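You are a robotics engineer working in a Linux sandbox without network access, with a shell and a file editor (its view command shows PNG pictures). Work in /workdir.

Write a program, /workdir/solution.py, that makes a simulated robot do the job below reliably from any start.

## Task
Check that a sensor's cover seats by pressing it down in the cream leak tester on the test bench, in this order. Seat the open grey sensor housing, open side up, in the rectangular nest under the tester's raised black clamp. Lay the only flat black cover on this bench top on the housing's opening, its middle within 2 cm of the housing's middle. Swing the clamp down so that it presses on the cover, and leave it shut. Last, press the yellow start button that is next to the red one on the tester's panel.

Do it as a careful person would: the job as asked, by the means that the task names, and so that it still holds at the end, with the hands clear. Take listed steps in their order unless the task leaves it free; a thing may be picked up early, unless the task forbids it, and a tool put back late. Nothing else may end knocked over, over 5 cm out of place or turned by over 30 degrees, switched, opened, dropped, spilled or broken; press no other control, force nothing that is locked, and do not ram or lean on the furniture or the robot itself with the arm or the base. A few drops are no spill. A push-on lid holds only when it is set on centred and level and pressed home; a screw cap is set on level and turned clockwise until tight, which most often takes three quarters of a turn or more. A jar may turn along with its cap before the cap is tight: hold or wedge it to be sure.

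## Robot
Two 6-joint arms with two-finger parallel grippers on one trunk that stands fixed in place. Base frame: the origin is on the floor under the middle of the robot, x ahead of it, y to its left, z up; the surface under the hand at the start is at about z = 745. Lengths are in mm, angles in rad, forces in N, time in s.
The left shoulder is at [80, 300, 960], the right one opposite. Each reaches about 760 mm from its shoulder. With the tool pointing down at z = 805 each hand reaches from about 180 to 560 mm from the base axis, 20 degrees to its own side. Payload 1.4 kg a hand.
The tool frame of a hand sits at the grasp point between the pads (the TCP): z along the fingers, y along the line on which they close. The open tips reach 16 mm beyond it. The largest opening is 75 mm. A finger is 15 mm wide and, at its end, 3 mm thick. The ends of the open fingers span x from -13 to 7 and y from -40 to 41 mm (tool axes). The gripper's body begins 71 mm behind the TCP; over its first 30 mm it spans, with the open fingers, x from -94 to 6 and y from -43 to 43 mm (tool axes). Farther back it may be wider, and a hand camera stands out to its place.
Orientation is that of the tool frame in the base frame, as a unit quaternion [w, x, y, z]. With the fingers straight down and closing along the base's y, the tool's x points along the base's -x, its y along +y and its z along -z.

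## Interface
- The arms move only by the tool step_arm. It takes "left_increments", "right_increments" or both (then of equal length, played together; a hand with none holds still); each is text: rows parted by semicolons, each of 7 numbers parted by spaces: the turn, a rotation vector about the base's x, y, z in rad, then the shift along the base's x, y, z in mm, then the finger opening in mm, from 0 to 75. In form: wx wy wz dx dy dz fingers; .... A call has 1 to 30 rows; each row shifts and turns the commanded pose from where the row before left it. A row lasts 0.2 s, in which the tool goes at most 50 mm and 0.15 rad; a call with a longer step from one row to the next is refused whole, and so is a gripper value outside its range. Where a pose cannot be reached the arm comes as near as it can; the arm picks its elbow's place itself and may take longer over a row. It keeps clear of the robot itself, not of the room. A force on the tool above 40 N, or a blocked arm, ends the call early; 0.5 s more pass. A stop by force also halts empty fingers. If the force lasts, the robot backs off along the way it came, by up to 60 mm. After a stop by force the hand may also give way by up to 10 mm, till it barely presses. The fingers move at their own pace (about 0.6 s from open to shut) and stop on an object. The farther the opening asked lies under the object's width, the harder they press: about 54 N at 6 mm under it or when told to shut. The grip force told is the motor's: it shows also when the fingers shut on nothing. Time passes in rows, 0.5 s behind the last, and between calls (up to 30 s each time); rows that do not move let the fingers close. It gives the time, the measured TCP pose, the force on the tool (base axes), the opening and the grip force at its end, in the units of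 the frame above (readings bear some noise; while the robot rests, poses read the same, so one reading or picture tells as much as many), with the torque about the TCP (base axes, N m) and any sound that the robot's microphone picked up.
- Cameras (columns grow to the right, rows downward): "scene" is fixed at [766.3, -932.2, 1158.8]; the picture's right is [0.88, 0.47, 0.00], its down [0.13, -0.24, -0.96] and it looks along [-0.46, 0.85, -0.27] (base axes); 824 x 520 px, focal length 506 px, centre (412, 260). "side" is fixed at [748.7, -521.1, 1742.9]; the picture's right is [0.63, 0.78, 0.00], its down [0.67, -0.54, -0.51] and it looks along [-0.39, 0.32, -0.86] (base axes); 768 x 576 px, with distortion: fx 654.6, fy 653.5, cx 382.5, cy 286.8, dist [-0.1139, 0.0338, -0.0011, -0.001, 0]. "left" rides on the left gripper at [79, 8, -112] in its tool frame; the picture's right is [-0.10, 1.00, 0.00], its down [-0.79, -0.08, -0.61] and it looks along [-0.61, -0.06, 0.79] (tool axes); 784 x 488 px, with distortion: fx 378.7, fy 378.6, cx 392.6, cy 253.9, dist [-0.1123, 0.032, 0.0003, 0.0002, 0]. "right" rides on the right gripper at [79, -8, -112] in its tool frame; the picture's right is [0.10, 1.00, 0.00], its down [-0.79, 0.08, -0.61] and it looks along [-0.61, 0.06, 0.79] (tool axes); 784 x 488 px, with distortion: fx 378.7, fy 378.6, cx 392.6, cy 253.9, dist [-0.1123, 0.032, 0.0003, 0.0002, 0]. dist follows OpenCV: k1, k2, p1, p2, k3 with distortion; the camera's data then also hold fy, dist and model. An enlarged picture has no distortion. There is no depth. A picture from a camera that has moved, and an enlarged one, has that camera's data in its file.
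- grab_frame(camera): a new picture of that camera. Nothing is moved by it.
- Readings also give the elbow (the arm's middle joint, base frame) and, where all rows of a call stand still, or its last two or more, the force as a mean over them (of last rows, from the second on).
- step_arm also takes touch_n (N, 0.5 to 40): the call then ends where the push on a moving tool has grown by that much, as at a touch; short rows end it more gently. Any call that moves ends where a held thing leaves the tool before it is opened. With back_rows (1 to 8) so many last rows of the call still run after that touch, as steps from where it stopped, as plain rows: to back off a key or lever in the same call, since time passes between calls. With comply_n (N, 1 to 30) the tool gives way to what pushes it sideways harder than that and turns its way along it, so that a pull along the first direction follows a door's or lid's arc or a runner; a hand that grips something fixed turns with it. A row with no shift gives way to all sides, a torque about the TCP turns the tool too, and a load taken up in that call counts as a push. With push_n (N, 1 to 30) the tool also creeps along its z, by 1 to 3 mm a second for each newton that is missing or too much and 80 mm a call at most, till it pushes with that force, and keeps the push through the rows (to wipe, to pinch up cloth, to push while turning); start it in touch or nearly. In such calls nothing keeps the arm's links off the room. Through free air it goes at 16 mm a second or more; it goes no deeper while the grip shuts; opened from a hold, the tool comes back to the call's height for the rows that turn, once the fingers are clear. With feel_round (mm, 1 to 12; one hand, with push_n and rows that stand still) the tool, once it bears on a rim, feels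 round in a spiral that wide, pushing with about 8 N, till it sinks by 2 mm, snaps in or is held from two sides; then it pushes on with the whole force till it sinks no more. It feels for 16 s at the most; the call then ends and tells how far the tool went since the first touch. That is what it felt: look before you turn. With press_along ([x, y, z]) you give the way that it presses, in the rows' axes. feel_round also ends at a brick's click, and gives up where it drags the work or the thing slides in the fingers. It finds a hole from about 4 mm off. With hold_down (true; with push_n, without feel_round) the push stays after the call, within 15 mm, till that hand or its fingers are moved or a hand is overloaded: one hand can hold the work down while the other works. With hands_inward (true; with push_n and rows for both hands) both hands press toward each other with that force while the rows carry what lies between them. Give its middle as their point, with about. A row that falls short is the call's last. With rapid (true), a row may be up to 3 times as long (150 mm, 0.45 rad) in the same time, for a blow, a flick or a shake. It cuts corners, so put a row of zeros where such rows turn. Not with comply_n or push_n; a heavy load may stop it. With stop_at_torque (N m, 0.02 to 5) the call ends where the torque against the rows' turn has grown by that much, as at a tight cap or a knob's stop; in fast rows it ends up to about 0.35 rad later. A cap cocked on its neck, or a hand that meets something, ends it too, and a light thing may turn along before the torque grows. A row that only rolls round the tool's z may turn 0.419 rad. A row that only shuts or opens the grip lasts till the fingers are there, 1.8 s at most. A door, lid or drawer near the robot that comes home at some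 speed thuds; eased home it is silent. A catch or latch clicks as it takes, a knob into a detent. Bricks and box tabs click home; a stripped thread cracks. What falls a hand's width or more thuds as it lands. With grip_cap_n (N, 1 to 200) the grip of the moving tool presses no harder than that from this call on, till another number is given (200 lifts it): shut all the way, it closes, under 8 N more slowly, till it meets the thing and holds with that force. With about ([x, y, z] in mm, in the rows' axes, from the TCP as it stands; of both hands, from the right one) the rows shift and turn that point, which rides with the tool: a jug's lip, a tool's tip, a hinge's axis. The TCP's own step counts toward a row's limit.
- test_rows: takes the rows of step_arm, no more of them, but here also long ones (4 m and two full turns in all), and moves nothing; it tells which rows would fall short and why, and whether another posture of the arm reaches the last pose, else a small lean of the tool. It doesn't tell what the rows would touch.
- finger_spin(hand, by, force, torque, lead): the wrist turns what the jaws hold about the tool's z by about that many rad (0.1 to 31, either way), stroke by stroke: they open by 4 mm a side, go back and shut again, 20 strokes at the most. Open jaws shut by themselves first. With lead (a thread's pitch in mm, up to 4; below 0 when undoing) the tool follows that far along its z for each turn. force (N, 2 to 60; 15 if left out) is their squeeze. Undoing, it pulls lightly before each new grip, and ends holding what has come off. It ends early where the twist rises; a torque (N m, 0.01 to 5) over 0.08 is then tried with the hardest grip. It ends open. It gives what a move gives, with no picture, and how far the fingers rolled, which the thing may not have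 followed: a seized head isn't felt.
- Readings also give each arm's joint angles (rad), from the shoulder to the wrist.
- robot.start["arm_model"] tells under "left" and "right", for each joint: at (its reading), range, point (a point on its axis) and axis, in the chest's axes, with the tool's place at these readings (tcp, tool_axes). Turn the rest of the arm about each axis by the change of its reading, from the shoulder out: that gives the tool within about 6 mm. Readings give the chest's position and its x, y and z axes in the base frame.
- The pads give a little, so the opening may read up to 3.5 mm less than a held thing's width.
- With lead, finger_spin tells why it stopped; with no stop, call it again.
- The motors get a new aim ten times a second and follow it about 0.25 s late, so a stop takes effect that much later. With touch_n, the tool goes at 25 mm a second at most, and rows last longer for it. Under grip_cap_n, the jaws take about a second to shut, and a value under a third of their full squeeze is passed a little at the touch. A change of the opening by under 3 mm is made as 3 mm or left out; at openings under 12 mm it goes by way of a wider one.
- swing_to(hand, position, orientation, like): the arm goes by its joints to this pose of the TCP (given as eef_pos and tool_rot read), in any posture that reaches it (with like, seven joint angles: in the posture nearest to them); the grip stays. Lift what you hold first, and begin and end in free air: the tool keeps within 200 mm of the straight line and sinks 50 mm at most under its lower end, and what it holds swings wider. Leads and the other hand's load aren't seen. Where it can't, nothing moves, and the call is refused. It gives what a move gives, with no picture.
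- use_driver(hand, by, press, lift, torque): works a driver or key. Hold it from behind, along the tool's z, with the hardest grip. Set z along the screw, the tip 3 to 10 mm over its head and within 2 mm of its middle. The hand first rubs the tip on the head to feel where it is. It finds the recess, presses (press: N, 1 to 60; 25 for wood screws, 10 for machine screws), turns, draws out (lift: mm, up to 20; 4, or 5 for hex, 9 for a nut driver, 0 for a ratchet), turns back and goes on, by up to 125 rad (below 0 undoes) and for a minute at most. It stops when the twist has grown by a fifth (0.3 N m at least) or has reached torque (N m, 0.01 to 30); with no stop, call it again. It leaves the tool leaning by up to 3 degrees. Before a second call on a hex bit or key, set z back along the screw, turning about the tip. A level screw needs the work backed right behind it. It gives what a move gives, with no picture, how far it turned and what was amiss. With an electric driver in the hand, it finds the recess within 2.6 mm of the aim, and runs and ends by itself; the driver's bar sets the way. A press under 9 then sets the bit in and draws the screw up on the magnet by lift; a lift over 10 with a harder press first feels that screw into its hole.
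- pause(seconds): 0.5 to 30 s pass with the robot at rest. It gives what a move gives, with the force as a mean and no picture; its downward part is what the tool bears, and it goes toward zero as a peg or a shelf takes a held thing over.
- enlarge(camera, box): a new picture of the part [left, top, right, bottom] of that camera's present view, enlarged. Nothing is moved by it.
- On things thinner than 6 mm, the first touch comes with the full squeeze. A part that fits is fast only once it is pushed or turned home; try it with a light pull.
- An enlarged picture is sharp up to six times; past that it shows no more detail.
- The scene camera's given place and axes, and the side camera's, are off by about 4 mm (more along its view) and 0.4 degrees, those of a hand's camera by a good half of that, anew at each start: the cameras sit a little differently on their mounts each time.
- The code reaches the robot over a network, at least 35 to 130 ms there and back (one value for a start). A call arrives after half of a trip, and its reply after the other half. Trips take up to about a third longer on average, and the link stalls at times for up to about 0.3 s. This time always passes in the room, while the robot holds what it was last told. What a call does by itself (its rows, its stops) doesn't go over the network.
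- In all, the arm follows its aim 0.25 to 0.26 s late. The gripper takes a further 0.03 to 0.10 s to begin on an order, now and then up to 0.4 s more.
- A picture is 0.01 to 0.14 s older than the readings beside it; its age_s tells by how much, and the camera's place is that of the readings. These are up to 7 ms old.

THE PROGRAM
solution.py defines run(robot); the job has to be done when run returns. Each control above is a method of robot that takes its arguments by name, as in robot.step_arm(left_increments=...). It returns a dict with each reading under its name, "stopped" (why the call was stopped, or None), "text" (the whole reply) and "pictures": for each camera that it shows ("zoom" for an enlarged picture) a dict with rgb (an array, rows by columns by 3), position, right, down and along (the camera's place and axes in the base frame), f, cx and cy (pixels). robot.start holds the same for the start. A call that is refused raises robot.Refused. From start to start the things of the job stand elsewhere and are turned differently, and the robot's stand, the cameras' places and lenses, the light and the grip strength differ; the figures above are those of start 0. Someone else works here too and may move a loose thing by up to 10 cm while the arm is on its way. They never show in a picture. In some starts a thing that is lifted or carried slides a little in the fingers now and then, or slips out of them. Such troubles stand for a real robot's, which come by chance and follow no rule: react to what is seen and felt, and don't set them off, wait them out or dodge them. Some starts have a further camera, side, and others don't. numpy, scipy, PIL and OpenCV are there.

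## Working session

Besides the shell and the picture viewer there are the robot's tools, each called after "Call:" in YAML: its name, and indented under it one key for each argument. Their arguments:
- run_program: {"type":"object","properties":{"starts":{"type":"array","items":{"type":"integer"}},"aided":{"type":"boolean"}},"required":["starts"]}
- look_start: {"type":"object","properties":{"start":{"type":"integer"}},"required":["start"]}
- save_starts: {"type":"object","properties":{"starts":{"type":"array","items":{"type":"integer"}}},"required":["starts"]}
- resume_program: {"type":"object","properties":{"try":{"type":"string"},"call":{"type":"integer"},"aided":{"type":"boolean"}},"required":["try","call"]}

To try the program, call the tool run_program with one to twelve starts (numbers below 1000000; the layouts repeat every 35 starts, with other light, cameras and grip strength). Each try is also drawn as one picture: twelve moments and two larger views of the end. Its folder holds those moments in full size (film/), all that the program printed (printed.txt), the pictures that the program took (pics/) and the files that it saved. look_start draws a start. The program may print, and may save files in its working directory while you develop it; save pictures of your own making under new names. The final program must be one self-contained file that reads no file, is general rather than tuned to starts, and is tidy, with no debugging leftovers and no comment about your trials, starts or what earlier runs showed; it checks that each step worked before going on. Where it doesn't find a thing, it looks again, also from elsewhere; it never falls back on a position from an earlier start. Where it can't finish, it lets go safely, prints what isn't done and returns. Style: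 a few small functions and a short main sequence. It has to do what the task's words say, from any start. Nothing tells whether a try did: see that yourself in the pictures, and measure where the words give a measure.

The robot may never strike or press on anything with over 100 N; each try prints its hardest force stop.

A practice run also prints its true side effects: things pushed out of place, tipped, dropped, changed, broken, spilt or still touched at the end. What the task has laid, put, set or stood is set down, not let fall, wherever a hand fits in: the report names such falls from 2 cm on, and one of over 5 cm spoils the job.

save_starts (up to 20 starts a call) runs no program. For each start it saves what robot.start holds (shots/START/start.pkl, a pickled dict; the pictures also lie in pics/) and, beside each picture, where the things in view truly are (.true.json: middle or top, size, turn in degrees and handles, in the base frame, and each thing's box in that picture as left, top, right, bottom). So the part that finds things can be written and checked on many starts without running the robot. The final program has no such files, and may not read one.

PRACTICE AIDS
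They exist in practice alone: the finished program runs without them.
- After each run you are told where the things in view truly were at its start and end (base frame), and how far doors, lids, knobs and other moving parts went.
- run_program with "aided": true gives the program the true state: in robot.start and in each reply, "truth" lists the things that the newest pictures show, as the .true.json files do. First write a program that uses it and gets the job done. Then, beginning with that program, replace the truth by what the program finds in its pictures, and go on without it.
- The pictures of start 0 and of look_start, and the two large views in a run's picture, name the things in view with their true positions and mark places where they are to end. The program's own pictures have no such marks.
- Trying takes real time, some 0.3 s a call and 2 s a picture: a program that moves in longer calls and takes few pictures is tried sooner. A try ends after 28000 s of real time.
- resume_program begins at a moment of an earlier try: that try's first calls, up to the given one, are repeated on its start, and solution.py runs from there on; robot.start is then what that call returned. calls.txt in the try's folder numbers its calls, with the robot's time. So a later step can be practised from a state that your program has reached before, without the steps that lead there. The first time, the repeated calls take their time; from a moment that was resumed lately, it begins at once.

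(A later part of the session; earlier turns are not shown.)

```bash
cd /workdir; sed -n 1,520p dev/core.py
```

```text
"""Seat the sensor housing and its cover in the leak tester, shut the clamp and press start.

Everything is planned in the work frame. Its origin lies on the bench top under the middle of the
nest, x points toward the tester's panel, y to the left and z up. Lengths are in mm and poses are
4 x 4 matrices. The hand cameras find things by fitting edge models to their pictures, and each
picture of the tester's fixture also corrects what the arm believes about its own joints.
"""
from contextlib import suppress
from itertools import combinations, product

import cv2
import numpy as np
from numpy.linalg import inv, norm
from scipy.spatial.transform import Rotation

DEGREE = np.pi / 180
TIP = 16            # how far the fingertips reach beyond the tool's origin
WIDE = 75           # largest opening of the fingers
WIDTH = 52          # width of the housing and the cover, across which both are gripped
BENCH_FRONT = -195
CARRY_HEIGHT = 46
LEAST_SEEN = 0.18   # share of a shape's edges that has to be in view
HALF_TURN = np.diag([-1.0, -1, 1, 1])
GOOD_MATCH = 0.68   # share of those that the picture has to show


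class Trouble(Exception):
    """The job cannot be carried on."""


# ------------------------------------------------------------------------------------ poses

def frame(shift=(0, 0, 0), turn=(0, 0, 0)):
    pose = np.eye(4)
    pose[:3, :3] = cv2.Rodrigues(np.array(turn, float))[0]
    pose[:3, 3] = shift
    return pose


def level(x, y, z, yaw=0):
    return frame((x, y, z), (0, 0, yaw * DEGREE))


def hand_at(point, yaw=0, pitch=0):
    """The pose with the fingertips at a point; with a pitch they lean away from the camera."""
    return level(*point, yaw) @ frame(turn=(0, np.pi - pitch * DEGREE, 0)) @ frame((0, 0, -TIP))


def shifted(pose, x=0, y=0, z=0):
    return frame((x, y, z)) @ pose


def nudged(pose, steps, pivot=None):
    """The pose after a step (shift and turn in work axes) about its origin or another pivot."""
    pivot = pose[:3, 3] if pivot is None else pivot
    moves = np.tile(np.eye(4), steps.shape[:-1] + (1, 1))
    moves[..., :3, :3] = Rotation.from_rotvec(steps[..., 3:]).as_matrix()
    moves[..., :3, 3] = pivot + steps[..., :3] - moves[..., :3, :3] @ pivot
    return moves @ pose


def step_to(goal, pose):
    turn = cv2.Rodrigues(goal[:3, :3] @ pose[:3, :3].T)[0].ravel()
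    return np.r_[goal[:3, 3] - pose[:3, 3], turn]


def apply(pose, points):
    return points @ pose[:3, :3].T + pose[:3, 3]


def tips(hand):
    return apply(hand, np.array([0, 0, TIP]))


def tilt(pose):
    return np.arccos(min(1, pose[2, 2])) / DEGREE


def doubts(shift, turn):
    """The covariance of a step, from its spreads in mm and in degrees."""
    return np.diag(np.r_[np.ones(3) * shift, np.ones(3) * turn * DEGREE]) ** 2


# ------------------------------------------------------------------------------------ shapes

def block(x, y, z):
    """A box given by its extent along each axis, as its lowest and highest corner."""
    return np.array([x, y, z], float).T


def rectangle(x, y, z):
    corners = np.array([(x[0], y[0], z), (x[1], y[0], z), (x[1], y[1], z), (x[0], y[1], z)], float)
    return list(zip(corners, np.roll(corners, -1, axis=0)))


def uprights(x, y, z):
    return [(np.array([a, b, z[0]]), np.array([a, b, z[1]])) for a in x for b in y]


def ring(radius):
    turns = np.linspace(0, 2 * np.pi, 21)
    return radius * np.c_[np.cos(turns), np.sin(turns), 0 * turns]


def box_edges(box):
    x, y, z = box.T
    return rectangle(x, y, z[0]) + rectangle(x, y, z[1]) + uprights(x, y, z)


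def walls(outer, inner, z):
    (a, b), (c, d) = outer, inner
    return [block((-a, -c), (-b, b), z), block((c, a), (-b, b), z),
            block((-a, a), (-b, -d), z), block((-a, a), (d, b), z)]


def sampled(edges, spacing):
    """Points along the edges, each with the direction of its edge."""
    samples = []
    for start, end in edges:
        count = max(2, int(norm(end - start) / spacing))
        samples += [(start + (end - start) * (i + 0.5) / count, (end - start) / norm(end - start))
                    for i in range(count)]
    return np.array(samples, np.float32)


class Shape:
    """A thing as the camera knows it: its top outline, its other edges and its solid boxes.

    A plain thing is so dark that of its edges only the silhouette and the marks show.
    """

    def __init__(self, name, outline, edges, solids, spacing, plain=False, marks=()):
        self.name, self.solids, self.plain = name, np.array(solids), plain
        self.outline = sampled(outline, 3 * spacing)
        self.edges = sampled(outline + edges + list(marks), spacing)
        self.faint = plain & (np.arange(len(self.edges)) < len(sampled(outline + edges, spacing)))
        self.height = self.solids[:, 1, 2].max()


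LONG, SHORT = (-36, 36), (-26, 26)
PLATE = block((-91, 128.5), (-100, 100), (0, 22))
NEST = block((-38.1, 38.1), (-59.4, 59.4), (22, 36.2))
RECESS = (-30.2, 30.2), (-52, 52)
POST = block((71.6, 99.4), (-30, 30), (22, 73))
RAISED_CLAMP = [block((74, 98), (-23, 23), (71, 190)), block((50, 80), (-33, 33), (142, 190))]
NEIGHBOURS = [block((180, 500), (-290, 85), (0, 600)),          # the tester's cabinet
              block((15, 300), (145, 405), (0, 60)), block((45, 300), (145, 405), (0, 100)),
              block((75, 300), (125, 420), (0, 245)),           # parts bins and their shelf
              block((-85, 300), (415, 750), (0, 85)), block((0, 300), (450, 700), (0, 600))]  # press
FURNITURE = np.array([PLATE, NEST, POST] + RAISED_CLAMP + NEIGHBOURS)
FLOOR = 30          # height of the nest's floor

FIXTURE = Shape(
    "fixture",
    rectangle(*PLATE.T[:2], 22) + rectangle(*NEST.T[:2], 36.2),
    rectangle(*PLATE.T[:2], 2.2) + rectangle(*NEST.T[:2], 22) + box_edges(POST)
    + rectangle(*RECESS, 36.2) + rectangle(*RECESS, FLOOR),
    [PLATE, POST] + RAISED_CLAMP + NEIGHBOURS + walls((38.1, 59.4), (30.2, 52), (22, 36.2)), 4)
HOUSING = Shape(
    "housing",
    rectangle(LONG, SHORT, 22),
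    rectangle((-33, 33), (-23, 23), 22) + rectangle((-33, 33), (-23, 23), 3)
    + rectangle(LONG, SHORT, 0) + uprights(LONG, SHORT, (0, 22)),
    walls((36, 26), (33, 23), (0, 22)) + [block(LONG, SHORT, (0, 3)),
                                          block((-48, -36), (-11, 11), (0, 17)),
                                          block((36, 48), (-11, 11), (0, 17))], 2.5)
DOT = np.array([24, -16, 3])    # the middle of the white vent on the cover
COVER = Shape(
    "cover", rectangle(LONG, SHORT, 3), rectangle(LONG, SHORT, 0),
    [block(LONG, SHORT, (0, 3))], 2.5, plain=True, marks=list(zip(DOT + ring(4), DOT + ring(4)[1:])))

PAD = block((-106, -65), (-32, 32), (-26, -3.6))    # these three as seen from the clamp's hinge
LEVER = block((-104, 0), (-22, 22), (-4, 5))
HANDLE = block((-102, -88), (-7.5, 7.5), (5, 44))
CLAMP = Shape("clamp", box_edges(PAD), box_edges(LEVER) + box_edges(HANDLE),
              [PAD, LEVER, HANDLE], 3, plain=True)
RAISED = 85
PANEL = 178         # x of the buttons' faces


def clamp_at(angle):
    return frame((85, 0, 81), (0, angle * DEGREE, 0))


def hand_pieces(opening):
    """The hand as convex pieces in the tool frame: first those that its own camera can see."""
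    def piece(*corners):
        return np.array(corners, float)

    seen = [piece(*product((7, -30), (-opening / 2 - 25, -opening / 2 + 35), (-62, -72))),
            piece(*product((2, -30), (-45, 45), (-69, -85)))]
    for side in (-1, 1):
        mirror, shift = np.array([1, side, 1]), np.array([0, opening / 2, 0])
        knuckle = [(7, 8, -12), (7, 0, -12), (-26, 0, -12), (-26, 5, -12)]
        seen += [(piece(*knuckle, *product((7, -7), (0, 3), (TIP,))) + shift) * mirror,
                 (piece(*knuckle, (7, 25, -50), (7, 25, -71), (7, 0, -71), (-55, 0, -50),
                        (-55, 25, -71)) + shift) * mirror]
    unseen = [piece(*product((-94, 6), (-43, 43), (-71, -88))),
              piece(*product((-76, -12), (-32, 32), (-88, -190))),
              piece(*product((66, 102), (-22, 22), (-104, -138)))]
    return seen, unseen


def hand_points(opening):
    seen, unseen = hand_pieces(opening)
    return np.array([a + (b - a) * share for piece in seen + unseen
                     for a, b in combinations(piece, 2) for share in (0, 1 / 3, 2 / 3, 1)])


def clearance(points, boxes=FURNITURE):
    """The least gap between the points and the boxes; below zero where they overlap."""
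    gaps = np.maximum(boxes[:, None, 0] - points, points - boxes[:, None, 1])
    return (norm(np.maximum(gaps, 0), axis=2) + np.minimum(gaps.max(axis=2), 0)).min()


def blocked(points, eye, boxes, behind=False):
    """Which points have a box between them and the eye or, where asked for, behind them."""
    ray = eye - points + 1e-6
    ends = (boxes[:, :, None] + np.array([0.3, -0.3])[:, None, None] - points) / ray
    enter, leave = ends.min(axis=1).max(axis=2), ends.max(axis=1).min(axis=2)
    return ((enter < leave) & ((leave > 0) | behind) & (enter < 1)).any(axis=0)


# ------------------------------------------------------------------------------------ vision

def camera_pose(shot):
    u, _, vt = np.linalg.svd(np.array([shot["right"], shot["down"], shot["along"]]).T)
    pose = frame(shot["position"])
    pose[:3, :3] = u @ vt
    return pose


def lookup(image, pixels):
    pixels = np.asarray(pixels, np.float32)
    flat = pixels.reshape(len(pixels), -1, 2)
    values = cv2.remap(image, flat, None, cv2.INTER_LINEAR, borderMode=cv2.BORDER_REPLICATE)
    return values.reshape(pixels.shape[:-1] + image.shape[2:])


class View:
    """A hand camera's picture, the pose it was taken from, and what stands in its way."""

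    def __init__(self, shot, hand, mount, opening):
        self.shot, self.hand, self.mount, self.blockers = shot, hand, mount, []
        self.colour = cv2.GaussianBlur(shot["rgb"].astype(np.float32), (0, 0), 0.7)
        log = np.log(self.colour + 12)
        self.tones = np.dstack([log.mean(axis=2), 1.5 * (log[..., 1] - log[..., 0])])
        fingers = np.zeros(log.shape[:2], np.uint8)
        for piece in hand_pieces(opening)[0]:
            corners = self.lens(apply(inv(mount), piece)).astype(np.int32)
            cv2.fillPoly(fingers, [cv2.convexHull(corners)], 1)
        self.free = 1 - cv2.dilate(fingers, np.ones((15, 15), np.uint8)).astype(np.float32)
        self.free[:5] = self.free[-5:] = self.free[:, :5] = self.free[:, -5:] = 0

    @property
    def camera(self):
        return self.hand @ self.mount

    def lens(self, points):
        """Pixels of points given in the camera's frame."""
        shot, depth = self.shot, np.maximum(points[..., 2], 10)
        k1, k2, p1, p2, k3 = (float(k) for k in shot.get("dist", np.zeros(5)))
        x, y = np.clip(points[..., 0] / depth, -3, 3), np.clip(points[..., 1] / depth, -3, 3)
        r2 = x * x + y * y
        gain = 1 + r2 * (k1 + r2 * (k2 + r2 * k3))
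        u = x * gain + 2 * p1 * x * y + p2 * (r2 + 2 * x * x)
        v = y * gain + 2 * p2 * x * y + p1 * (r2 + 2 * y * y)
        return np.stack([shot["cx"] + shot["f"] * u, shot["cy"] + shot.get("fy", shot["f"]) * v], -1)

    def pixels(self, points):
        return self.lens(apply(inv(self.camera), points))

    def traces(self, samples, poses):
        """Pixels and unit normals of edge samples, for each of the poses of their shape."""
        into = (inv(self.camera) @ poses).astype(np.float32)
        turn = np.swapaxes(into[..., :3, :3], -1, -2)
        points = samples[:, 0] @ turn + into[..., None, :3, 3]
        pixels = self.lens(points)
        along = self.lens(points + samples[:, 1] @ turn) - pixels
        along /= norm(along, axis=-1, keepdims=True) + 1e-6
        return pixels, np.stack([along[..., 1], -along[..., 0]], -1)

    def visible(self, shape, pose):
        """The edge samples of a shape that the picture should show."""
        own, eye = shape.edges[:, 0], self.camera[:3, 3]
        points = apply(pose, own)
        seen = lookup(self.free, self.pixels(points)) > 0.9
        seen &= ~blocked(own, apply(inv(pose), eye), shape.solids, shape.faint)
        for other, place in self.blockers:
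            if other is not shape:
                seen &= ~blocked(apply(inv(place), points), apply(inv(place), eye), other.solids)
        return shape.edges[seen]

    def slopes(self, blur):
        smooth = cv2.GaussianBlur(self.tones, (0, 0), blur)
        return np.dstack([cv2.Sobel(smooth, -1, 1, 0), cv2.Sobel(smooth, -1, 0, 1)]) * (blur / 8)


def edge_match(view, slopes, samples, poses):
    """For each pose, how well the picture's edges run along the samples, from 0 to 1."""
    pixels, normals = view.traces(samples, poses)
    slope, nx, ny = lookup(slopes, pixels), normals[..., :1], normals[..., 1:]
    across = norm(slope[..., :2] * nx + slope[..., 2:] * ny, axis=-1)
    along = norm(slope[..., :2] * ny - slope[..., 2:] * nx, axis=-1)
    strength = np.maximum(across - along, 0)
    free = lookup(view.free, pixels)
    return (free * strength / (strength + 0.04) + (1 - free) * 0.3).mean(axis=-1)


def nearest_edges(view, pixels, normals, radius):
    """How far along each normal the nearest clear edge lies, and whether there is one."""
    places = np.arange(-radius - 1, radius + 1.01, 0.5)
    tangents = normals[:, ::-1] * (1, -1)
    patch = (pixels[:, None, None] + normals[:, None, None] * places[:, None, None]
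             + tangents[:, None, None] * np.arange(-2, 3)[:, None])
    profile = lookup(view.colour, patch).mean(axis=2)
    rise = norm(profile[:, 2:] - profile[:, :-2], axis=2) / norm(profile.mean(axis=1) + 12, axis=1)[:, None]
    before, here, after = rise[:, :-2], rise[:, 1:-1], rise[:, 2:]
    at = places[2:-2] + 0.25 * (before - after) / np.minimum(before + after - 2 * here, -1e-6)
    peak = (here >= after) & (here > before) & (here > 0.025)
    merit = peak * np.minimum(here, 0.15) * np.exp(-0.5 * (np.clip(at, -50, 50) / (0.6 * radius)) ** 2)
    best = np.arange(len(pixels)), merit.argmax(axis=1)
    return np.where(peak[best], at[best], 0), peak[best]


def sift(view, samples, pose, doubt, pivot):
    """Try many steps from a pose at random; returns the few that match the picture best."""
    samples = samples[np.linspace(0, len(samples) - 1, 100).astype(int)]
    random = np.random.default_rng(0)

    def draw(count):
        return random.multivariate_normal(np.zeros(6), doubt, count)

    def score(steps, blur):
        return edge_match(view, view.slopes(blur), samples, nudged(pose, steps, pivot))

    steps = draw(6000) * random.choice((0.5, 1, 2), (6000, 1))
    steps = steps[np.argsort(-score(steps, 4))[:24]]
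    for blur, size in ((3, 0.3), (3, 0.2), (2, 0.12), (2, 0.07)):
        trials = steps[:, None] + np.r_[np.zeros((1, 6)), draw(79) * size]
        scores = score(trials.reshape(-1, 6), blur).reshape(len(steps), -1)
        steps = trials[np.arange(len(steps)), scores.argmax(axis=1)]
    return steps[np.argsort(-scores.max(axis=1))[:3]]


def refine(view, shape, pose, doubt, pivot, step):
    """Draw a shape's edges onto the nearest edges in the picture, beginning with a step."""
    prior = inv(4 * doubt)
    for radius in (6, 4, 3, 2, 2):
        now = nudged(pose, step, pivot)
        samples = view.visible(shape, now)
        if len(samples) < LEAST_SEEN * len(shape.edges):
            return step, doubt, 0.0
        pixels, normals = view.traces(samples, now)
        away, found = nearest_edges(view, pixels, normals, radius)
        points = apply(now, samples[:, 0].astype(float))
        moves = list(np.eye(3)) + [np.cross(axis, points - pivot - step[:3]) for axis in np.eye(3)]
        flows = [view.pixels(points + move * 1e-3) - view.pixels(points) for move in moves]
        slope, change = (np.array(flows) * normals).sum(axis=2).T * 1e3, np.zeros(6)
        for _ in range(5):
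            weight = found / (1 + ((away - slope @ change) / (radius / 4)) ** 2) / 1.5 ** 2
            firmness = slope.T @ (weight[:, None] * slope) + prior
            change = np.linalg.solve(firmness, slope.T @ (weight * away) - prior @ step)
        step = step + change
    share = (found & (abs(away - slope @ change) < 1)).mean()
    return step, inv(firmness), share - 0.01 * step @ prior @ step


def fit(view, shape, pose, doubt, pivot=None):
    """Fit a shape near a pose that is known up to the covariance doubt.

    Returns the fitted pose, its covariance and the share of its edges that were found.
    """
    pivot = pose[:3, 3] if pivot is None else pivot
    samples = view.visible(shape, pose)
    if len(samples) < LEAST_SEEN * len(shape.edges) / 2:
        return pose, doubt, 0.0
    fits = [refine(view, shape, pose, doubt, pivot, step)
            for step in (np.zeros(6), *sift(view, samples, pose, doubt, pivot))]
    step, left, quality = max(fits, key=lambda result: result[2])
    return nudged(pose, step, pivot), left, quality


def is_mat(colour):
    return (colour[..., 1] > 1.35 * colour[..., 0]) & (colour[..., 1] > colour[..., 2])


def likely_poses(view, shape, places, yaws, count):
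    """The level poses at distinct places whose outline matches the picture best."""
    pixels = view.pixels(places + (0, 0, shape.outline[:, 0, 2].max()))
    places = places[(lookup(view.free, pixels[None])[0] > 0.5)
                    & ~is_mat(lookup(view.colour, pixels[None])[0])]
    if not len(places):
        return []
    blur = np.clip(900 / np.median(norm(places - view.camera[:3, 3], axis=1)), 2, 4)
    slopes, poses, scores = view.slopes(blur), [], []
    for yaw in yaws:
        poses.append(np.tile(level(0, 0, 0, yaw), (len(places), 1, 1)))
        poses[-1][:, :3, 3] = places
        scores.append(edge_match(view, slopes, shape.outline, poses[-1]))
    poses, scores, best = np.concatenate(poses), np.concatenate(scores), []
    while len(best) < count and scores.max() > 0.35:
        best.append(poses[scores.argmax()])
        scores[norm(poses[:, :2, 3] - best[-1][:2, 3], axis=1) < 12] = 0
    return best


def onto_dot(view, guess):
    """A guess of the cover's pose, shifted onto the white dot that shows nearby, else None."""
    shifts = np.array(list(product(range(-20, 21), range(-20, 21), [0])), float)
    pixels = view.pixels(apply(guess, DOT + shifts[:, None] + np.r_[ring(1.5), ring(7.5)]))
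    inner, outer = np.split(lookup(view.tones, pixels)[..., 0], 2, axis=1)
    contrast = inner.min(axis=1) - np.percentile(outer, 85, axis=1)
    contrast *= lookup(view.free, pixels).mean(axis=1) > 0.7
    dot = (contrast > contrast.max() / 2) & (norm(shifts - shifts[contrast.argmax()], axis=1) < 7)
    return guess @ frame(shifts[dot].mean(axis=0)) if contrast.max() > 0.5 else None


def match(view, part, guess, likely, possible=None):
    """The part's pose near a guess and the quality of the match, or None and 0.

    The likely covariance is tried first; a pose that is just possible has to match clearly better.
    """
    guess = onto_dot(view, guess) if part is COVER else guess
    if guess is None:
        return None, 0
    pivot = apply(guess, DOT * (part is COVER))
    pose, _, quality = fit(view, part, guess, likely, pivot)
    if possible is not None and quality < 0.9:
        other, _, better = fit(view, part, guess, possible, pivot)
        if better - 0.1 > quality:
            pose, quality = other, better
    return (pose, quality) if quality > GOOD_MATCH else (None, 0)


def support(x, y):
    """The height of what lies under points of the bench."""
    def over(box):
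        return (box[0, 0] < x) & (x < box[1, 0]) & (box[0, 1] < y) & (y < box[1, 1])
    return np.select([over(NEST), over(PLATE)], [FLOOR + 3, PLATE[1, 2]], 0)


def is_near_fixture(pose):
    return clearance(pose[None, :3, 3], PLATE[None]) < 50


def spot(view, part, *guesses):
    """The part's pose if the picture shows it lying near one of the guesses, else None."""
    aside = 1.5 if part is COVER else 8
    flat, leaning = doubts((aside, aside, 2), np.array([0.7, 0.7, 6])), doubts(aside / 2 + 3, 7)
    found = [match(view, part, guess, flat, leaning if is_near_fixture(guess) else None)
             for guess in guesses]
    return max(found, key=lambda result: result[1], default=(None, 0))[0]


def find(view, part):
    """The part's pose wherever on the bench the picture shows it, else None."""
    x, y = np.array(list(product(range(-215, 160, 4), range(-480, 440, 4))), float).T
    places = np.c_[x, y, support(x, y)]
    places = places[~blocked(places + (0, 0, part.height), view.camera[:3, 3], FURNITURE[2:])]
    guesses = likely_poses(view, part, places, range(0, 180, 6), 8)
    return spot(view, part, *guesses, *(guess @ HALF_TURN for guess in guesses if part is COVER))


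def clamp_angle(view):
    """The angle at which the clamp's silhouette matches the picture best."""
    slopes = view.slopes(1.5)

    def score(angle):
        samples = view.visible(CLAMP, clamp_at(angle))
        return edge_match(view, slopes, samples, clamp_at(angle)) if len(samples) > 30 else 0
    return max(np.arange(0, RAISED + 1, 1.0), key=score)


def buttons(view, mask):
    """The places on the panel of the round patches in a mask that have a button's size."""
    y, z = np.meshgrid(np.arange(-150, 100), np.arange(170, 340))
    places = np.dstack([np.full(y.shape, PANEL), y, z]).astype(float)
    pixels = view.pixels(places)
    patches = (lookup(mask.astype(np.float32), pixels) * lookup(view.free, pixels) > 0.5)
    count, labels = cv2.connectedComponents(patches.astype(np.uint8))
    spots = [places[labels == label] for label in range(1, count)]
    return [spot.mean(axis=0) for spot in spots
            if len(spot) > 150 and (np.ptp(spot, axis=0)[1:] < 36).all()]


def start_button(view):
    """The middle of the yellow button that is next to a red one, else None."""
    r, g, b = np.moveaxis(view.colour, 2, 0)
    reds = buttons(view, (r > 1.9 * g) & (r > 50))
    yellows = buttons(view, (b < 0.5 * g) & (0.55 * r < g) & (g < 1.15 * r) & (r > 50))
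    return next((yellow for yellow in yellows for red in reds
                 if norm(yellow - red) < 90 and abs(yellow[2] - red[2]) < 15), None)


# ------------------------------------------------------------------------------------ arms

FRICTION = np.array([0.1, 0.45, 0.2, 0.15, 0.2, 0.2]) * DEGREE   # by which each joint trails
STIFFNESS = np.array([80, 80, 80, 10, 10, 10]) * 1000.0          # of each joint, in N mm per rad
LIMIT_MARGIN = np.array([3, 3, 26, 3, 3, 3]) * DEGREE
MISREADING = np.array([0.5, 0.7, 1, 3, 2, 2.5]) * DEGREE         # spread of each joint's offset
PLAY = doubts(2, 0.5)


class Arm:
    """One arm: where its hand truly is, and how to bring it to a pose in the work frame."""

    def __init__(self, robot, side):
        model = robot.start["arm_model"][side]
        chest = np.array(robot.start["chest position"])
        self.robot, self.side, self.reply = robot, side, robot.start
        self.real = [i for i, (low, high) in enumerate(model["range"]) if high > low]
        self.zero, limits, points, axes = (np.array(model[key], float)[self.real]
                                           for key in ("at", "range", "point", "axis"))
        self.limits, self.points, self.axes = limits.T, points + chest, axes / norm(axes, axis=1)[:, None]
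        self.tool = frame(model["tcp"] + chest, cv2.Rodrigues(np.array(model["tool_axes"]).T)[0])
        self.stand = frame((-520, 150, -745))               # the base frame in the work frame
        self.offsets, self.play = np.zeros(6), np.zeros(6)  # lasting and passing reading errors
        self.doubt = np.diag(np.r_[MISREADING, 200, 200, 4, 1.5 * DEGREE]) ** 2
        self.home = self.command = self.joints
```

```bash
cd /workdir; sed -n 520,1100p dev/core.py
```

```text
        self.home = self.command = self.joints
        hand, slope = self.chain(self.joints)
        self.anchor = slope[:3]     # at the start the hand's place is read well despite the offsets
        self.mount = inv(hand) @ camera_pose(robot.start["pictures"][side])
        self.opening, self.load, self.held = WIDE, None, None
        self.surveyed = self.clicked = False

    def reading(self, name):
        return self.reply[f"{self.side}_{name}"]

    @property
    def joints(self):
        return np.array(self.reading("joint angles"))[self.real]

    @property
    def pose(self):
        return self.locate(self.joints)[0]

    def chain(self, joints, link=np.eye(4)):
        """The hand's pose at these joint angles, and how it changes with each of them."""
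        points, axes = [], []
        for point, axis, angle in zip(self.points, self.axes, joints - self.zero):
            points.append(apply(link, point))
            axes.append(link[:3, :3] @ axis)
            hinge = frame(turn=axis * angle)
            hinge[:3, 3] = point - hinge[:3, :3] @ point
            link = link @ hinge
        pose = link @ self.tool
        return pose, np.c_[np.cross(axes, pose[:3, 3] - points), axes].T

    def locate(self, joints):
        link = self.stand @ frame(-self.anchor @ self.offsets)
        pose, slope = self.chain(joints + self.offsets, link)
        return nudged(pose, self.play), slope

    def bearing(self, pose):
        """The direction from the shoulder to the hand, and the hand's yaw beside it."""
        x, y = (pose[:3, 3] - apply(self.stand, self.points[0]))[:2]
        direction, yaw = np.arctan2(y, x), np.arctan2(-pose[0, 1], pose[1, 1])
        return direction, (yaw - direction + np.pi) % (2 * np.pi) - np.pi

    def solve(self, goal, joints=None):
        """The joint angles that come nearest to a pose, and by how far they miss it."""
        if joints is None:
            direction, yaw = self.bearing(goal)
            joints = np.r_[direction, self.zero[1:5], -yaw]
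        low, high = self.limits[0] + LIMIT_MARGIN, self.limits[1] - LIMIT_MARGIN
        scale, joints = np.array([1, 1, 1, 150, 150, 150]), np.clip(joints, low, high)
        for _ in range(25):
            pose, slope = self.locate(joints)
            error, slope = step_to(goal, pose) * scale, slope * scale[:, None]
            for _ in range(2):
                change = np.linalg.solve(slope.T @ slope + 25 * np.eye(6), slope.T @ error)
                slope[:, np.where(change < 0, joints <= low, joints >= high)] = 0
            joints = np.clip(joints + change / max(1, abs(change).max() / 0.4), low, high)
            if abs(change).max() < 3e-4:
                break
        return joints, norm(error)

    def between(self, start, goal, pace):
        """Poses along a straight line, easing in and out and turning the way the wrist allows."""
        turn = sum(self.bearing(goal)) - sum(self.bearing(start))
        rest = step_to(nudged(goal, np.r_[np.zeros(5), -turn]), start)
        count = int(max(norm(rest[:3]), 250 * np.hypot(turn, norm(rest[3:]))) / pace) + 3
        shares = 0.5 - 0.5 * np.cos(np.pi * np.arange(1, count + 1) / count)
        return [nudged(nudged(start, rest * share), np.r_[np.zeros(5), turn * share]) for share in shares]

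    def send(self, aims):
        """Command these joint angles in turn. False if the robot stopped early."""
        rows = []
        for aim in np.clip(aims, *self.limits):
            step = step_to(self.chain(aim)[0], self.chain(self.command)[0])
            count = int(max(norm(step[:3]) / 45, norm(step[3:]) / 0.14)) + 1
            row = np.r_[step[3:] / count, step[:3] / count, self.opening]
            rows += [" ".join(f"{value:.5f}" for value in row)] * count
            self.command = aim
        for first in range(0, len(rows), 30):
            text = "; ".join(rows[first:first + 30])
            self.reply = self.robot.step_arm(**{self.side + "_increments": text})
            self.clicked |= "click" in self.reply["text"]
            if self.reply["stopped"] or "out of reach" in self.reply["text"]:
                self.halt()
                return False
        return True

    def halt(self):
        """Command the very pose that the arm is in, so that the command is known again."""
        self.command = self.joints
        with suppress(self.robot.Refused):
            self.reply = self.robot.swing_to(
                hand=self.side, position=self.reading("eef_pos"),
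                orientation=self.reading("tool_rot"), like=self.reading("joint angles"))

    def trace(self, path, pace):
        """The joint angles along a path, beginning with the present ones."""
        joints = [self.joints]
        for leg in zip((self.pose, *path), path):
            for pose in self.between(*leg, pace):
                joints.append(self.solve(pose, joints[-1])[0])
        return np.array(joints)

    def move(self, *path, pace=25):
        """Follow a path through free air, leading each joint that turns by its friction."""
        joints, lead, aims = self.trace(path, pace), self.command - self.joints, []
        span = np.ptp(joints, axis=0) / DEGREE
        most = np.where(span > 5, 1.5 * FRICTION, np.inf)
        for last, aim in zip(joints, joints[1:]):
            way = np.sign(aim - last) * (span > 0.6) * (abs(aim - last) > 0.03 * DEGREE)
            lead = np.where(way == 0, lead, way * np.clip(way * lead, FRICTION, most))
            aims.append(aim + lead)
        return self.send(aims + aims[-1:] * (2 if span.max() > 5 else 0))

    def push(self, *path, force=(0, 0, 0), pace=8):
        """Follow a path against a load, adding to the force that the joints bear already."""
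        joints = self.trace(path, pace)[1:]
        strain = self.locate(joints[-1])[1][:3].T @ force / STIFFNESS
        ramp = np.linspace(0, 1, len(joints) + 1)[1:, None]
        return self.send(joints + self.command - self.joints + ramp * strain)

    def settle(self, goal, within=1.5, tries=4, pace=10):
        """Move to a pose and correct until the readings agree with it."""
        for _ in range(tries):
            if norm(step_to(goal, self.pose) * (1, 1, 1, 60, 60, 60)) < within:
                break
            if not self.move(goal, pace=pace):
                return False
            if self.bears():
                break
        return True

    def bears(self):
        """Whether the hand, or what it holds, presses on something below."""
        return self.reading("ft_force")[2] > 7

    def relax(self):
        """Stop pressing: the soft joints would jump if what they press on gave way."""
        self.send([self.joints])

    def grip(self, opening):
        self.opening = opening
        return self.send([self.command] * 3)

    def snapshot(self):
        shot = self.robot.grab_frame(camera=self.side)["pictures"][self.side]
        return View(shot, self.pose, self.mount, self.reading("gripper_width"))

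    def calibrate(self, view):
        """Correct the arm's model by where the picture shows the fixture, if it does."""
        fixture, noise, quality = fit(view, FIXTURE, np.eye(4), doubts(4, 1), view.hand[:3, 3])
        if quality < GOOD_MATCH:
            return False
        seen, self.play = inv(fixture) @ view.hand, np.zeros(6)
        pose, slope = self.locate(self.joints)
        slope[:3] -= self.anchor
        slope = np.c_[slope, np.eye(6)[:, :3], np.r_[-pose[1, 3], pose[0, 3], 0, 0, 0, 1]]
        weights, miss = inv(slope @ self.doubt @ slope.T + PLAY + noise), step_to(seen, pose)
        gain = self.doubt @ slope.T @ weights
        change, self.doubt = gain @ miss, self.doubt - gain @ slope @ self.doubt
        self.offsets = self.offsets + change[:6]
        self.stand = frame(change[6:9], (0, 0, change[9])) @ self.stand
        view.hand = nudged(seen, -noise @ weights @ miss)
        self.play = step_to(view.hand, self.pose)
        return True

    def look(self, *blockers):
        view = self.snapshot()
        view.blockers = [(FIXTURE, np.eye(4)), *blockers]
        if self.load:
            view.blockers.append((self.load, view.hand @ self.held))
        view.calibrated = self.calibrate(view)
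        return view

    def travel(self, goal):
        """Go to a pose, drawing back from the furniture on the way as far as it needs."""
        start, points = self.pose, hand_points(self.opening)
        if self.load:
            points = np.r_[points, apply(self.held, self.load.outline[:, 0])]

        def cost(path):
            legs = zip([start] + path, path)
            poses = [pose for leg in legs for pose in self.between(*leg, 20)]
            return sum(1 + max(0, 20 - clearance(apply(pose, points))) ** 2 / 20 for pose in poses)

        paths = [[shifted(start, x=-a)] * (a > 0) + [shifted(goal, x=-b)] * (b > 0) + [goal]
                 for a, b in product((0, 45, 90), repeat=2)]
        return self.move(*min(paths, key=cost))

    def rest(self):
        """Withdraw to a little above and behind where the hand began."""
        place = shifted(self.locate(self.home)[0], x=-30, z=40)
        if norm(step_to(place, self.pose)[:3]) > 75:
            self.travel(place)


# ------------------------------------------------------------------------------------ planning

def opening_at(pose):
    """How wide the fingers may open round a part; there is little room under the clamp."""
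    return WIDTH + 12 if is_near_fixture(pose) else WIDE


def grips(part):
    """Ways to hold a part across its width: their cost and the hand's pose in the part's frame."""
    for pitch, yaw in product((0, 10, -10, 20, 30), (0, 180)):
        depth = (0 if part.plain else 11) + 7 * abs(np.sin(pitch * DEGREE))
        yield abs(pitch) * (2 if part.plain else 1), hand_at((0, 0, depth), yaw, pitch)


def effort(arm, pose, opening):
    """How awkward a pose is: near the joints' limits or the furniture, or out of reach."""
    joints, miss = arm.solve(pose)
    if miss > 1:
        return np.inf
    joints = np.array([joints, arm.solve(shifted(pose, z=45), joints)[0]])
    room = np.minimum(joints - arm.limits[0], arm.limits[1] - joints) - LIMIT_MARGIN
    gap = clearance(apply(pose, hand_points(opening)))
    return max(0, 15 - room.min() / DEGREE) + max(0, 15 - gap) + 10 * max(0, -gap)


def cheapest(options):
    return min(options, key=lambda option: option[0], default=(np.inf,))


def transfer(arm, pose, goal, ways):
    """The best way for an arm to take a part from a pose to a goal, either way round."""
    options = []
    for cost, grip in ways:
        cost += effort(arm, pose @ grip, opening_at(pose))
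        if cost < np.inf:
            options += [(cost + effort(arm, end @ grip, WIDTH), arm, grip, end)
                        for end in (goal, goal @ HALF_TURN)]
    return cheapest(options)


def relay(arms, part, pose, goal):
    """The best way to set a part down at a free place from which the right arm can finish."""
    takes = sorted(((cost + effort(arm, pose @ grip, opening_at(pose)), arm, grip)
                    for arm in arms for cost, grip in grips(part)), key=lambda take: take[0])[:3]
    options = []
    for x, y, yaw in product((-145, -110), range(0, 300, 35), range(0, 180, 20)):
        place = level(x, -y if part.plain else y, 0, yaw)
        outline = apply(place, part.outline[:, 0] * (1.35, 1.6, 0))
        if clearance(outline) < 12 or outline[:, 0].min() < BENCH_FRONT:
            continue
        onward = transfer(arms[0], place, goal, list(grips(part))[:2])[0]
        onward += norm(place[:2, 3] - pose[:2, 3]) / 40
        options += [(onward + cost + effort(arm, end @ grip, WIDE), arm, grip, end)
                    for cost, arm, grip in takes if onward + cost < np.inf
                    for end in (place, place @ HALF_TURN)]
    return cheapest(options)


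def plan(arms, part, pose, goal):
    """The arm, the grip and the place for the next move of a part toward its goal."""
    best = transfer(arms[0], pose, goal, grips(part))
    if best[0] > 35:
        cost, *way = relay(arms, part, pose, goal)
        best = cheapest([best, (cost + 20, *way)])
    if best[0] == np.inf:
        raise Trouble(f"the {part.name} is out of reach")
    return best[1:]


# ------------------------------------------------------------------------------------ steps

def survey(arm):
    """Find the fixture, which ties the arm to the work frame. Returns the picture that shows it."""
    places = np.array(list(product(range(-180, 180, 6), range(-350, 350, 6), [0])), float)
    y, yaw = (0, 0) if arm.side == "right" else (260, -30)
    for back, aside, z in ((220, 0, 270), (200, -50, 200), (220, -150, 270), (220, 100, 250)):
        arm.move(hand_at((-back, y + aside, z), yaw, 12))
        view = arm.snapshot()
        view.blockers = [(FIXTURE, np.eye(4))]
        fits = [fit(view, FIXTURE, guess, doubts((8, 8, 15), 3))
                for guess in likely_poses(view, FIXTURE, places, np.arange(-15, 16, 2.5), 4)]
        fixture, _, quality = max(fits, key=lambda result: result[2], default=(None, None, 0))
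        if quality > GOOD_MATCH:
            view.hand = inv(fixture) @ view.hand
            arm.surveyed = arm.calibrate(view)
        if arm.surveyed:
            return view
    raise Trouble("the tester's nest is not to be seen")


def ready(arms, arm):
    """Make room for an arm, and tie it to the work frame before its first use."""
    arms[arm is arms[0]].rest()
    if not arm.surveyed:
        survey(arm)


def search(arms, part, view, blockers, likely=None):
    """Find a part, in a picture at hand or else from lookouts above the bench."""
    right, left = arms
    lookouts = [(right, -220, -60, 270), (left, -230, 260, 270), (right, -220, -260, 270),
                (right, -170, 30, 170), (right, -230, -100, 150), (left, -270, 220, 170),
                (left, -170, 260, 200), (right, -130, -260, 200)]
    while True:
        pose = None if likely is None else spot(view, part, likely)
        pose = find(view, part) if pose is None else pose
        if pose is not None:
            return pose
        if not lookouts:
            raise Trouble(f"the {part.name} is not to be seen")
        arm, *point = lookouts.pop(0)
        ready(arms, arm)
        arm.travel(hand_at(point, pitch=12))
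        view = arm.look(*blockers)


def stand_off(arm, pose):
    """Poses that lead up from the given one, first back from anything that overhangs it."""
    points, rise = hand_points(arm.opening), np.clip(120 - tips(pose)[2], 0, 55)
    for back in (0, 30, 60, 90):
        low, high = shifted(pose, x=-back), shifted(pose, x=-back, z=rise)
        if clearance(apply(high, points)) > 12:
            break
    return low, high


def holds(arm):
    return WIDTH - 6 < arm.reading("gripper_width") < WIDTH + 4


def in_hand(arm, view):
    """Measure how the part lies in the fingers. False if it is no longer there."""
    if not holds(arm):
        return False
    axes = np.kron(np.eye(2), view.hand[:3, :3])
    sliding = axes @ doubts((7, 1.5, 5), np.array([1.5, 8, 1.5])) @ axes.T
    pose = match(view, arm.load, view.hand @ arm.held, doubts(1.2, 1.2), sliding)[0]
    if pose is not None:
        arm.held = inv(view.hand) @ pose
    return True


def take(arm, part, pose, grip, blockers):
    """Grip a part, looking at it again at each stage of the way down."""
    def above():
        return shifted(pose @ grip, z=part.height + 8 - tips(grip)[2])

    arm.opening = opening_at(pose)
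    arm.travel(stand_off(arm, above())[1])
    pose = spot(arm.look(*blockers), part, pose)
    if pose is None:
        return False
    arm.move(stand_off(arm, above())[0], above(), pace=20)
    pose = spot(arm.look(*blockers), part, pose)
    if pose is None or not arm.settle(above(), 2):
        return False
    sink = 3 if part.plain and pose[2, 3] < FLOOR else 0     # a thin part is taken off its support
    for within in (3.5, 4.5, 7):
        arm.settle(shifted(pose @ grip, z=-sink), 2, 3, pace=8)
        view = arm.look(*blockers)
        pose = spot(view, part, pose)
        if pose is None:
            return False
        if norm(step_to(pose @ grip, view.hand)[:3] * (0.7, 0.7, 1 + sink / 6)) < within:
            break
    else:
        return False
    arm.grip(WIDTH - 12)
    arm.load, arm.held = part, inv(grip)
    if holds(arm):
        arm.move(shifted(arm.pose, z=15), pace=8)
    return in_hand(arm, arm.look(*blockers))


def steer(arm, goal, within, blockers, sink=0):
    """Bring the held part to a pose by sight, or until it bears. False if it was lost."""
    for _ in range(4):
        arm.settle(shifted(goal, z=-sink) @ inv(arm.held), 1.5, 3, pace=8)
        view = arm.look(*blockers)
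        if not in_hand(arm, view):
            return False
        miss = norm(step_to(goal, view.hand @ arm.held) * (1, 1, 0.7, 20, 20, 50))
        if miss < within or (sink and arm.bears()):
            break
    return True


def put(arm, goal, blockers):
    """Carry the held part low over the bench to a goal and set it down there."""
    def hand(pose, height):
        return shifted(pose, z=height - pose[2, 3]) @ inv(arm.held)

    on_fixture = goal[2, 3] > 0
    entry, hover = shifted(goal, x=-75 * on_fixture), max(goal[2, 3], NEST[1, 2] * on_fixture) + 7
    arm.move(hand(arm.pose @ arm.held, max(CARRY_HEIGHT, (arm.pose @ arm.held)[2, 3])), pace=15)
    arm.travel(hand(entry, CARRY_HEIGHT))
    if not in_hand(arm, arm.look(*blockers)):
        return False
    arm.settle(hand(entry, hover + 3), 2.5)
    arm.move(hand(goal, hover + 3), pace=15)
    within = 2 if on_fixture else 6
    for _ in range(3):
        if not (steer(arm, shifted(goal, z=hover - goal[2, 3]), within, blockers)
                and steer(arm, goal, 3.5, blockers, sink=2)):
            return False
        if not on_fixture or (arm.pose @ arm.held)[2, 3] < goal[2, 3] + 4:
            break
        arm.relax()
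    return True


def let_go(arm, part):
    """Open the fingers a little, lift them over the part and draw them back."""
    rise = part.height + 8 - tips(inv(arm.held))[2] if arm.load else 15
    arm.relax()
    if arm.load:
        arm.grip(WIDTH + 8)
    arm.load = None
    clear = shifted(arm.pose, z=rise)
    arm.settle(clear, 2, 3, pace=6)
    arm.move(*stand_off(arm, clear), pace=15)
    arm.grip(WIDE)


def lies_at(pose, goal, slack):
    """Whether a part lies flat at its goal, either way round."""
    away = pose[:3, 3] - goal[:3, 3]
    return (norm(away[:2]) < 2 * slack and abs(away[2]) < slack and tilt(pose) < slack
            and abs(pose[:3, 0] @ goal[:3, 1]) < np.sin(2.5 * slack * DEGREE))


def bring(arms, part, goal, view, blockers):
    """Move a part to its goal, taking it up again as often as it needs. Returns where it lies."""
    pose = search(arms, part, view, blockers)
    for _ in range(8):
        arm, grip, place = plan(arms, part, pose, goal)
        ready(arms, arm)
        placed = take(arm, part, pose, grip, blockers) and put(arm, place, blockers)
        let_go(arm, part)
        pose = search(arms, part, arm.look(*blockers), blockers, place if placed else None)
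        if lies_at(pose, goal, 7 if part is COVER else 3.2):
            return pose
    raise Trouble(f"the {part.name} would not stay in its place")


def hook(angle):
    """The pose in which the fingers, astride the clamp's handle, bear on its lever."""
    pitch = 15 + 30 * max(angle, 0) / RAISED
    lift = 16 * np.tan(max(0, pitch + angle - 90) * DEGREE)
    point = apply(clamp_at(angle), np.array([-88, 0, LEVER[1, 2] + lift]))
    return hand_at(point, 0, pitch) @ frame((-7, 0, 0))


def hook_angle(arm):
    """The clamp's angle, judged by where the fingers are that bear on it."""
    return min(np.arange(-10, RAISED + 6, 0.5), key=lambda a: norm(tips(hook(a)) - tips(arm.pose)))


def press(arm, pose, way):
    """Press along a way from a pose, harder step by step until it clicks, and ease off again."""
    for _ in range(8):
        home, ahead = arm.clicked, way * (way @ (tips(arm.pose) - tips(pose)))
        if not arm.push(shifted(pose, *ahead), force=4 * way) or home:
            break
    arm.relax()


def swing_clamp(arm, angle):
    """Hook the fingers over the lever, swing it down, press it home and lift them off."""
    above = shifted(hook(angle), x=8, z=60 - angle / 4)
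    arm.opening, arm.clicked = 28, False
    arm.move(above)
    arm.settle(shifted(above, z=-15), 2.5)
    arm.move(shifted(hook(angle), x=6), pace=10)
    for _ in range(16):
        angle = hook_angle(arm)
        if arm.clicked or angle < 12 or not arm.push(hook(angle - 7), hook(max(angle - 14, 6))):
            break
    press(arm, hook(0), np.array([0, 0, -1]))
    arm.move(shifted(arm.pose, x=-10, z=60), pace=15)


def shut_clamp(arm, blockers):
    """Swing the clamp down until it has clicked home and is seen to stay there."""
    lookout = hand_at((-130, 0, 180), 0, 35)
    arm.travel(lookout)
    angle = clamp_angle(arm.look(*blockers))
    for tries in range(4):
        swing_clamp(arm, RAISED if angle > RAISED - 8 else angle)
        arm.opening = WIDE
        arm.move(lookout)
        angle = clamp_angle(arm.look(*blockers))
        if angle < 6 and (arm.clicked or tries):
            return
    raise Trouble("the clamp would not stay shut")


def press_start(arm):
    """Find the start button, close in on it by sight and press it until it clicks."""
    for aside, up in ((0, 0), (30, -20), (-30, 20), (0, 0)):
        arm.opening = WIDE
        arm.move(hand_at((PANEL - 110, -35 + aside, 260 + up), 0, 88))
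        button = start_button(arm.snapshot())
        if button is None:
            continue
        arm.opening, arm.clicked = 0, False
        arm.move(hand_at(button - (45, 0, 0), 0, 90))
        closer = start_button(arm.snapshot())
        pose = hand_at(button if closer is None else closer, 0, 90)
        arm.settle(shifted(pose, x=-12), 2.5)
        arm.push(pose)
        press(arm, pose, np.array([1, 0, 0]))
        arm.move(shifted(pose, x=-110))
        if arm.clicked:
            return
    raise Trouble("the start button did not click")


def run(robot):
    arms = right, left = Arm(robot, "right"), Arm(robot, "left")
    try:
        overview = survey(right)
        left.stand = right.stand
        housing = bring(arms, HOUSING, level(0, 0, FLOOR, 90), overview, [])
        bring(arms, COVER, housing @ level(0, 0, HOUSING.height), overview, [(HOUSING, housing)])
        shut_clamp(right, [(HOUSING, housing)])
        press_start(right)
        right.snapshot()
    except (Trouble, robot.Refused) as trouble:
        print("Not done:", trouble)
```

```bash
cd /workdir; cat > dev/disp.py <<'E'
import sys,glob,cv2,numpy as np
rows=[]
for r in sys.argv[1:]:
    fs=sorted(glob.glob(f'runs/{r}/pics/*_right.png'))[-3:]
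    ims=[cv2.resize(cv2.imread(f),(588,366)) for f in fs]
    for im,f in zip(ims,fs): cv2.putText(im,f[5:],(5,15),0,0.5,(0,0,255),1)
    rows.append(np.hstack(ims))
cv2.imwrite('dev/m1.png',np.vstack(rows))
E
python3 dev/disp.py 015_start0 015_start2 015_start4 015_start6; ls runs/015_start0/film
```

```text
00_0s.png
01_20s.png
02_33s.png
03_51s.png
04_65s.png
05_76s.png
06_90s.png
07_101s.png
08_114s.png
09_137s.png
10_154s.png
11_163s.png
```

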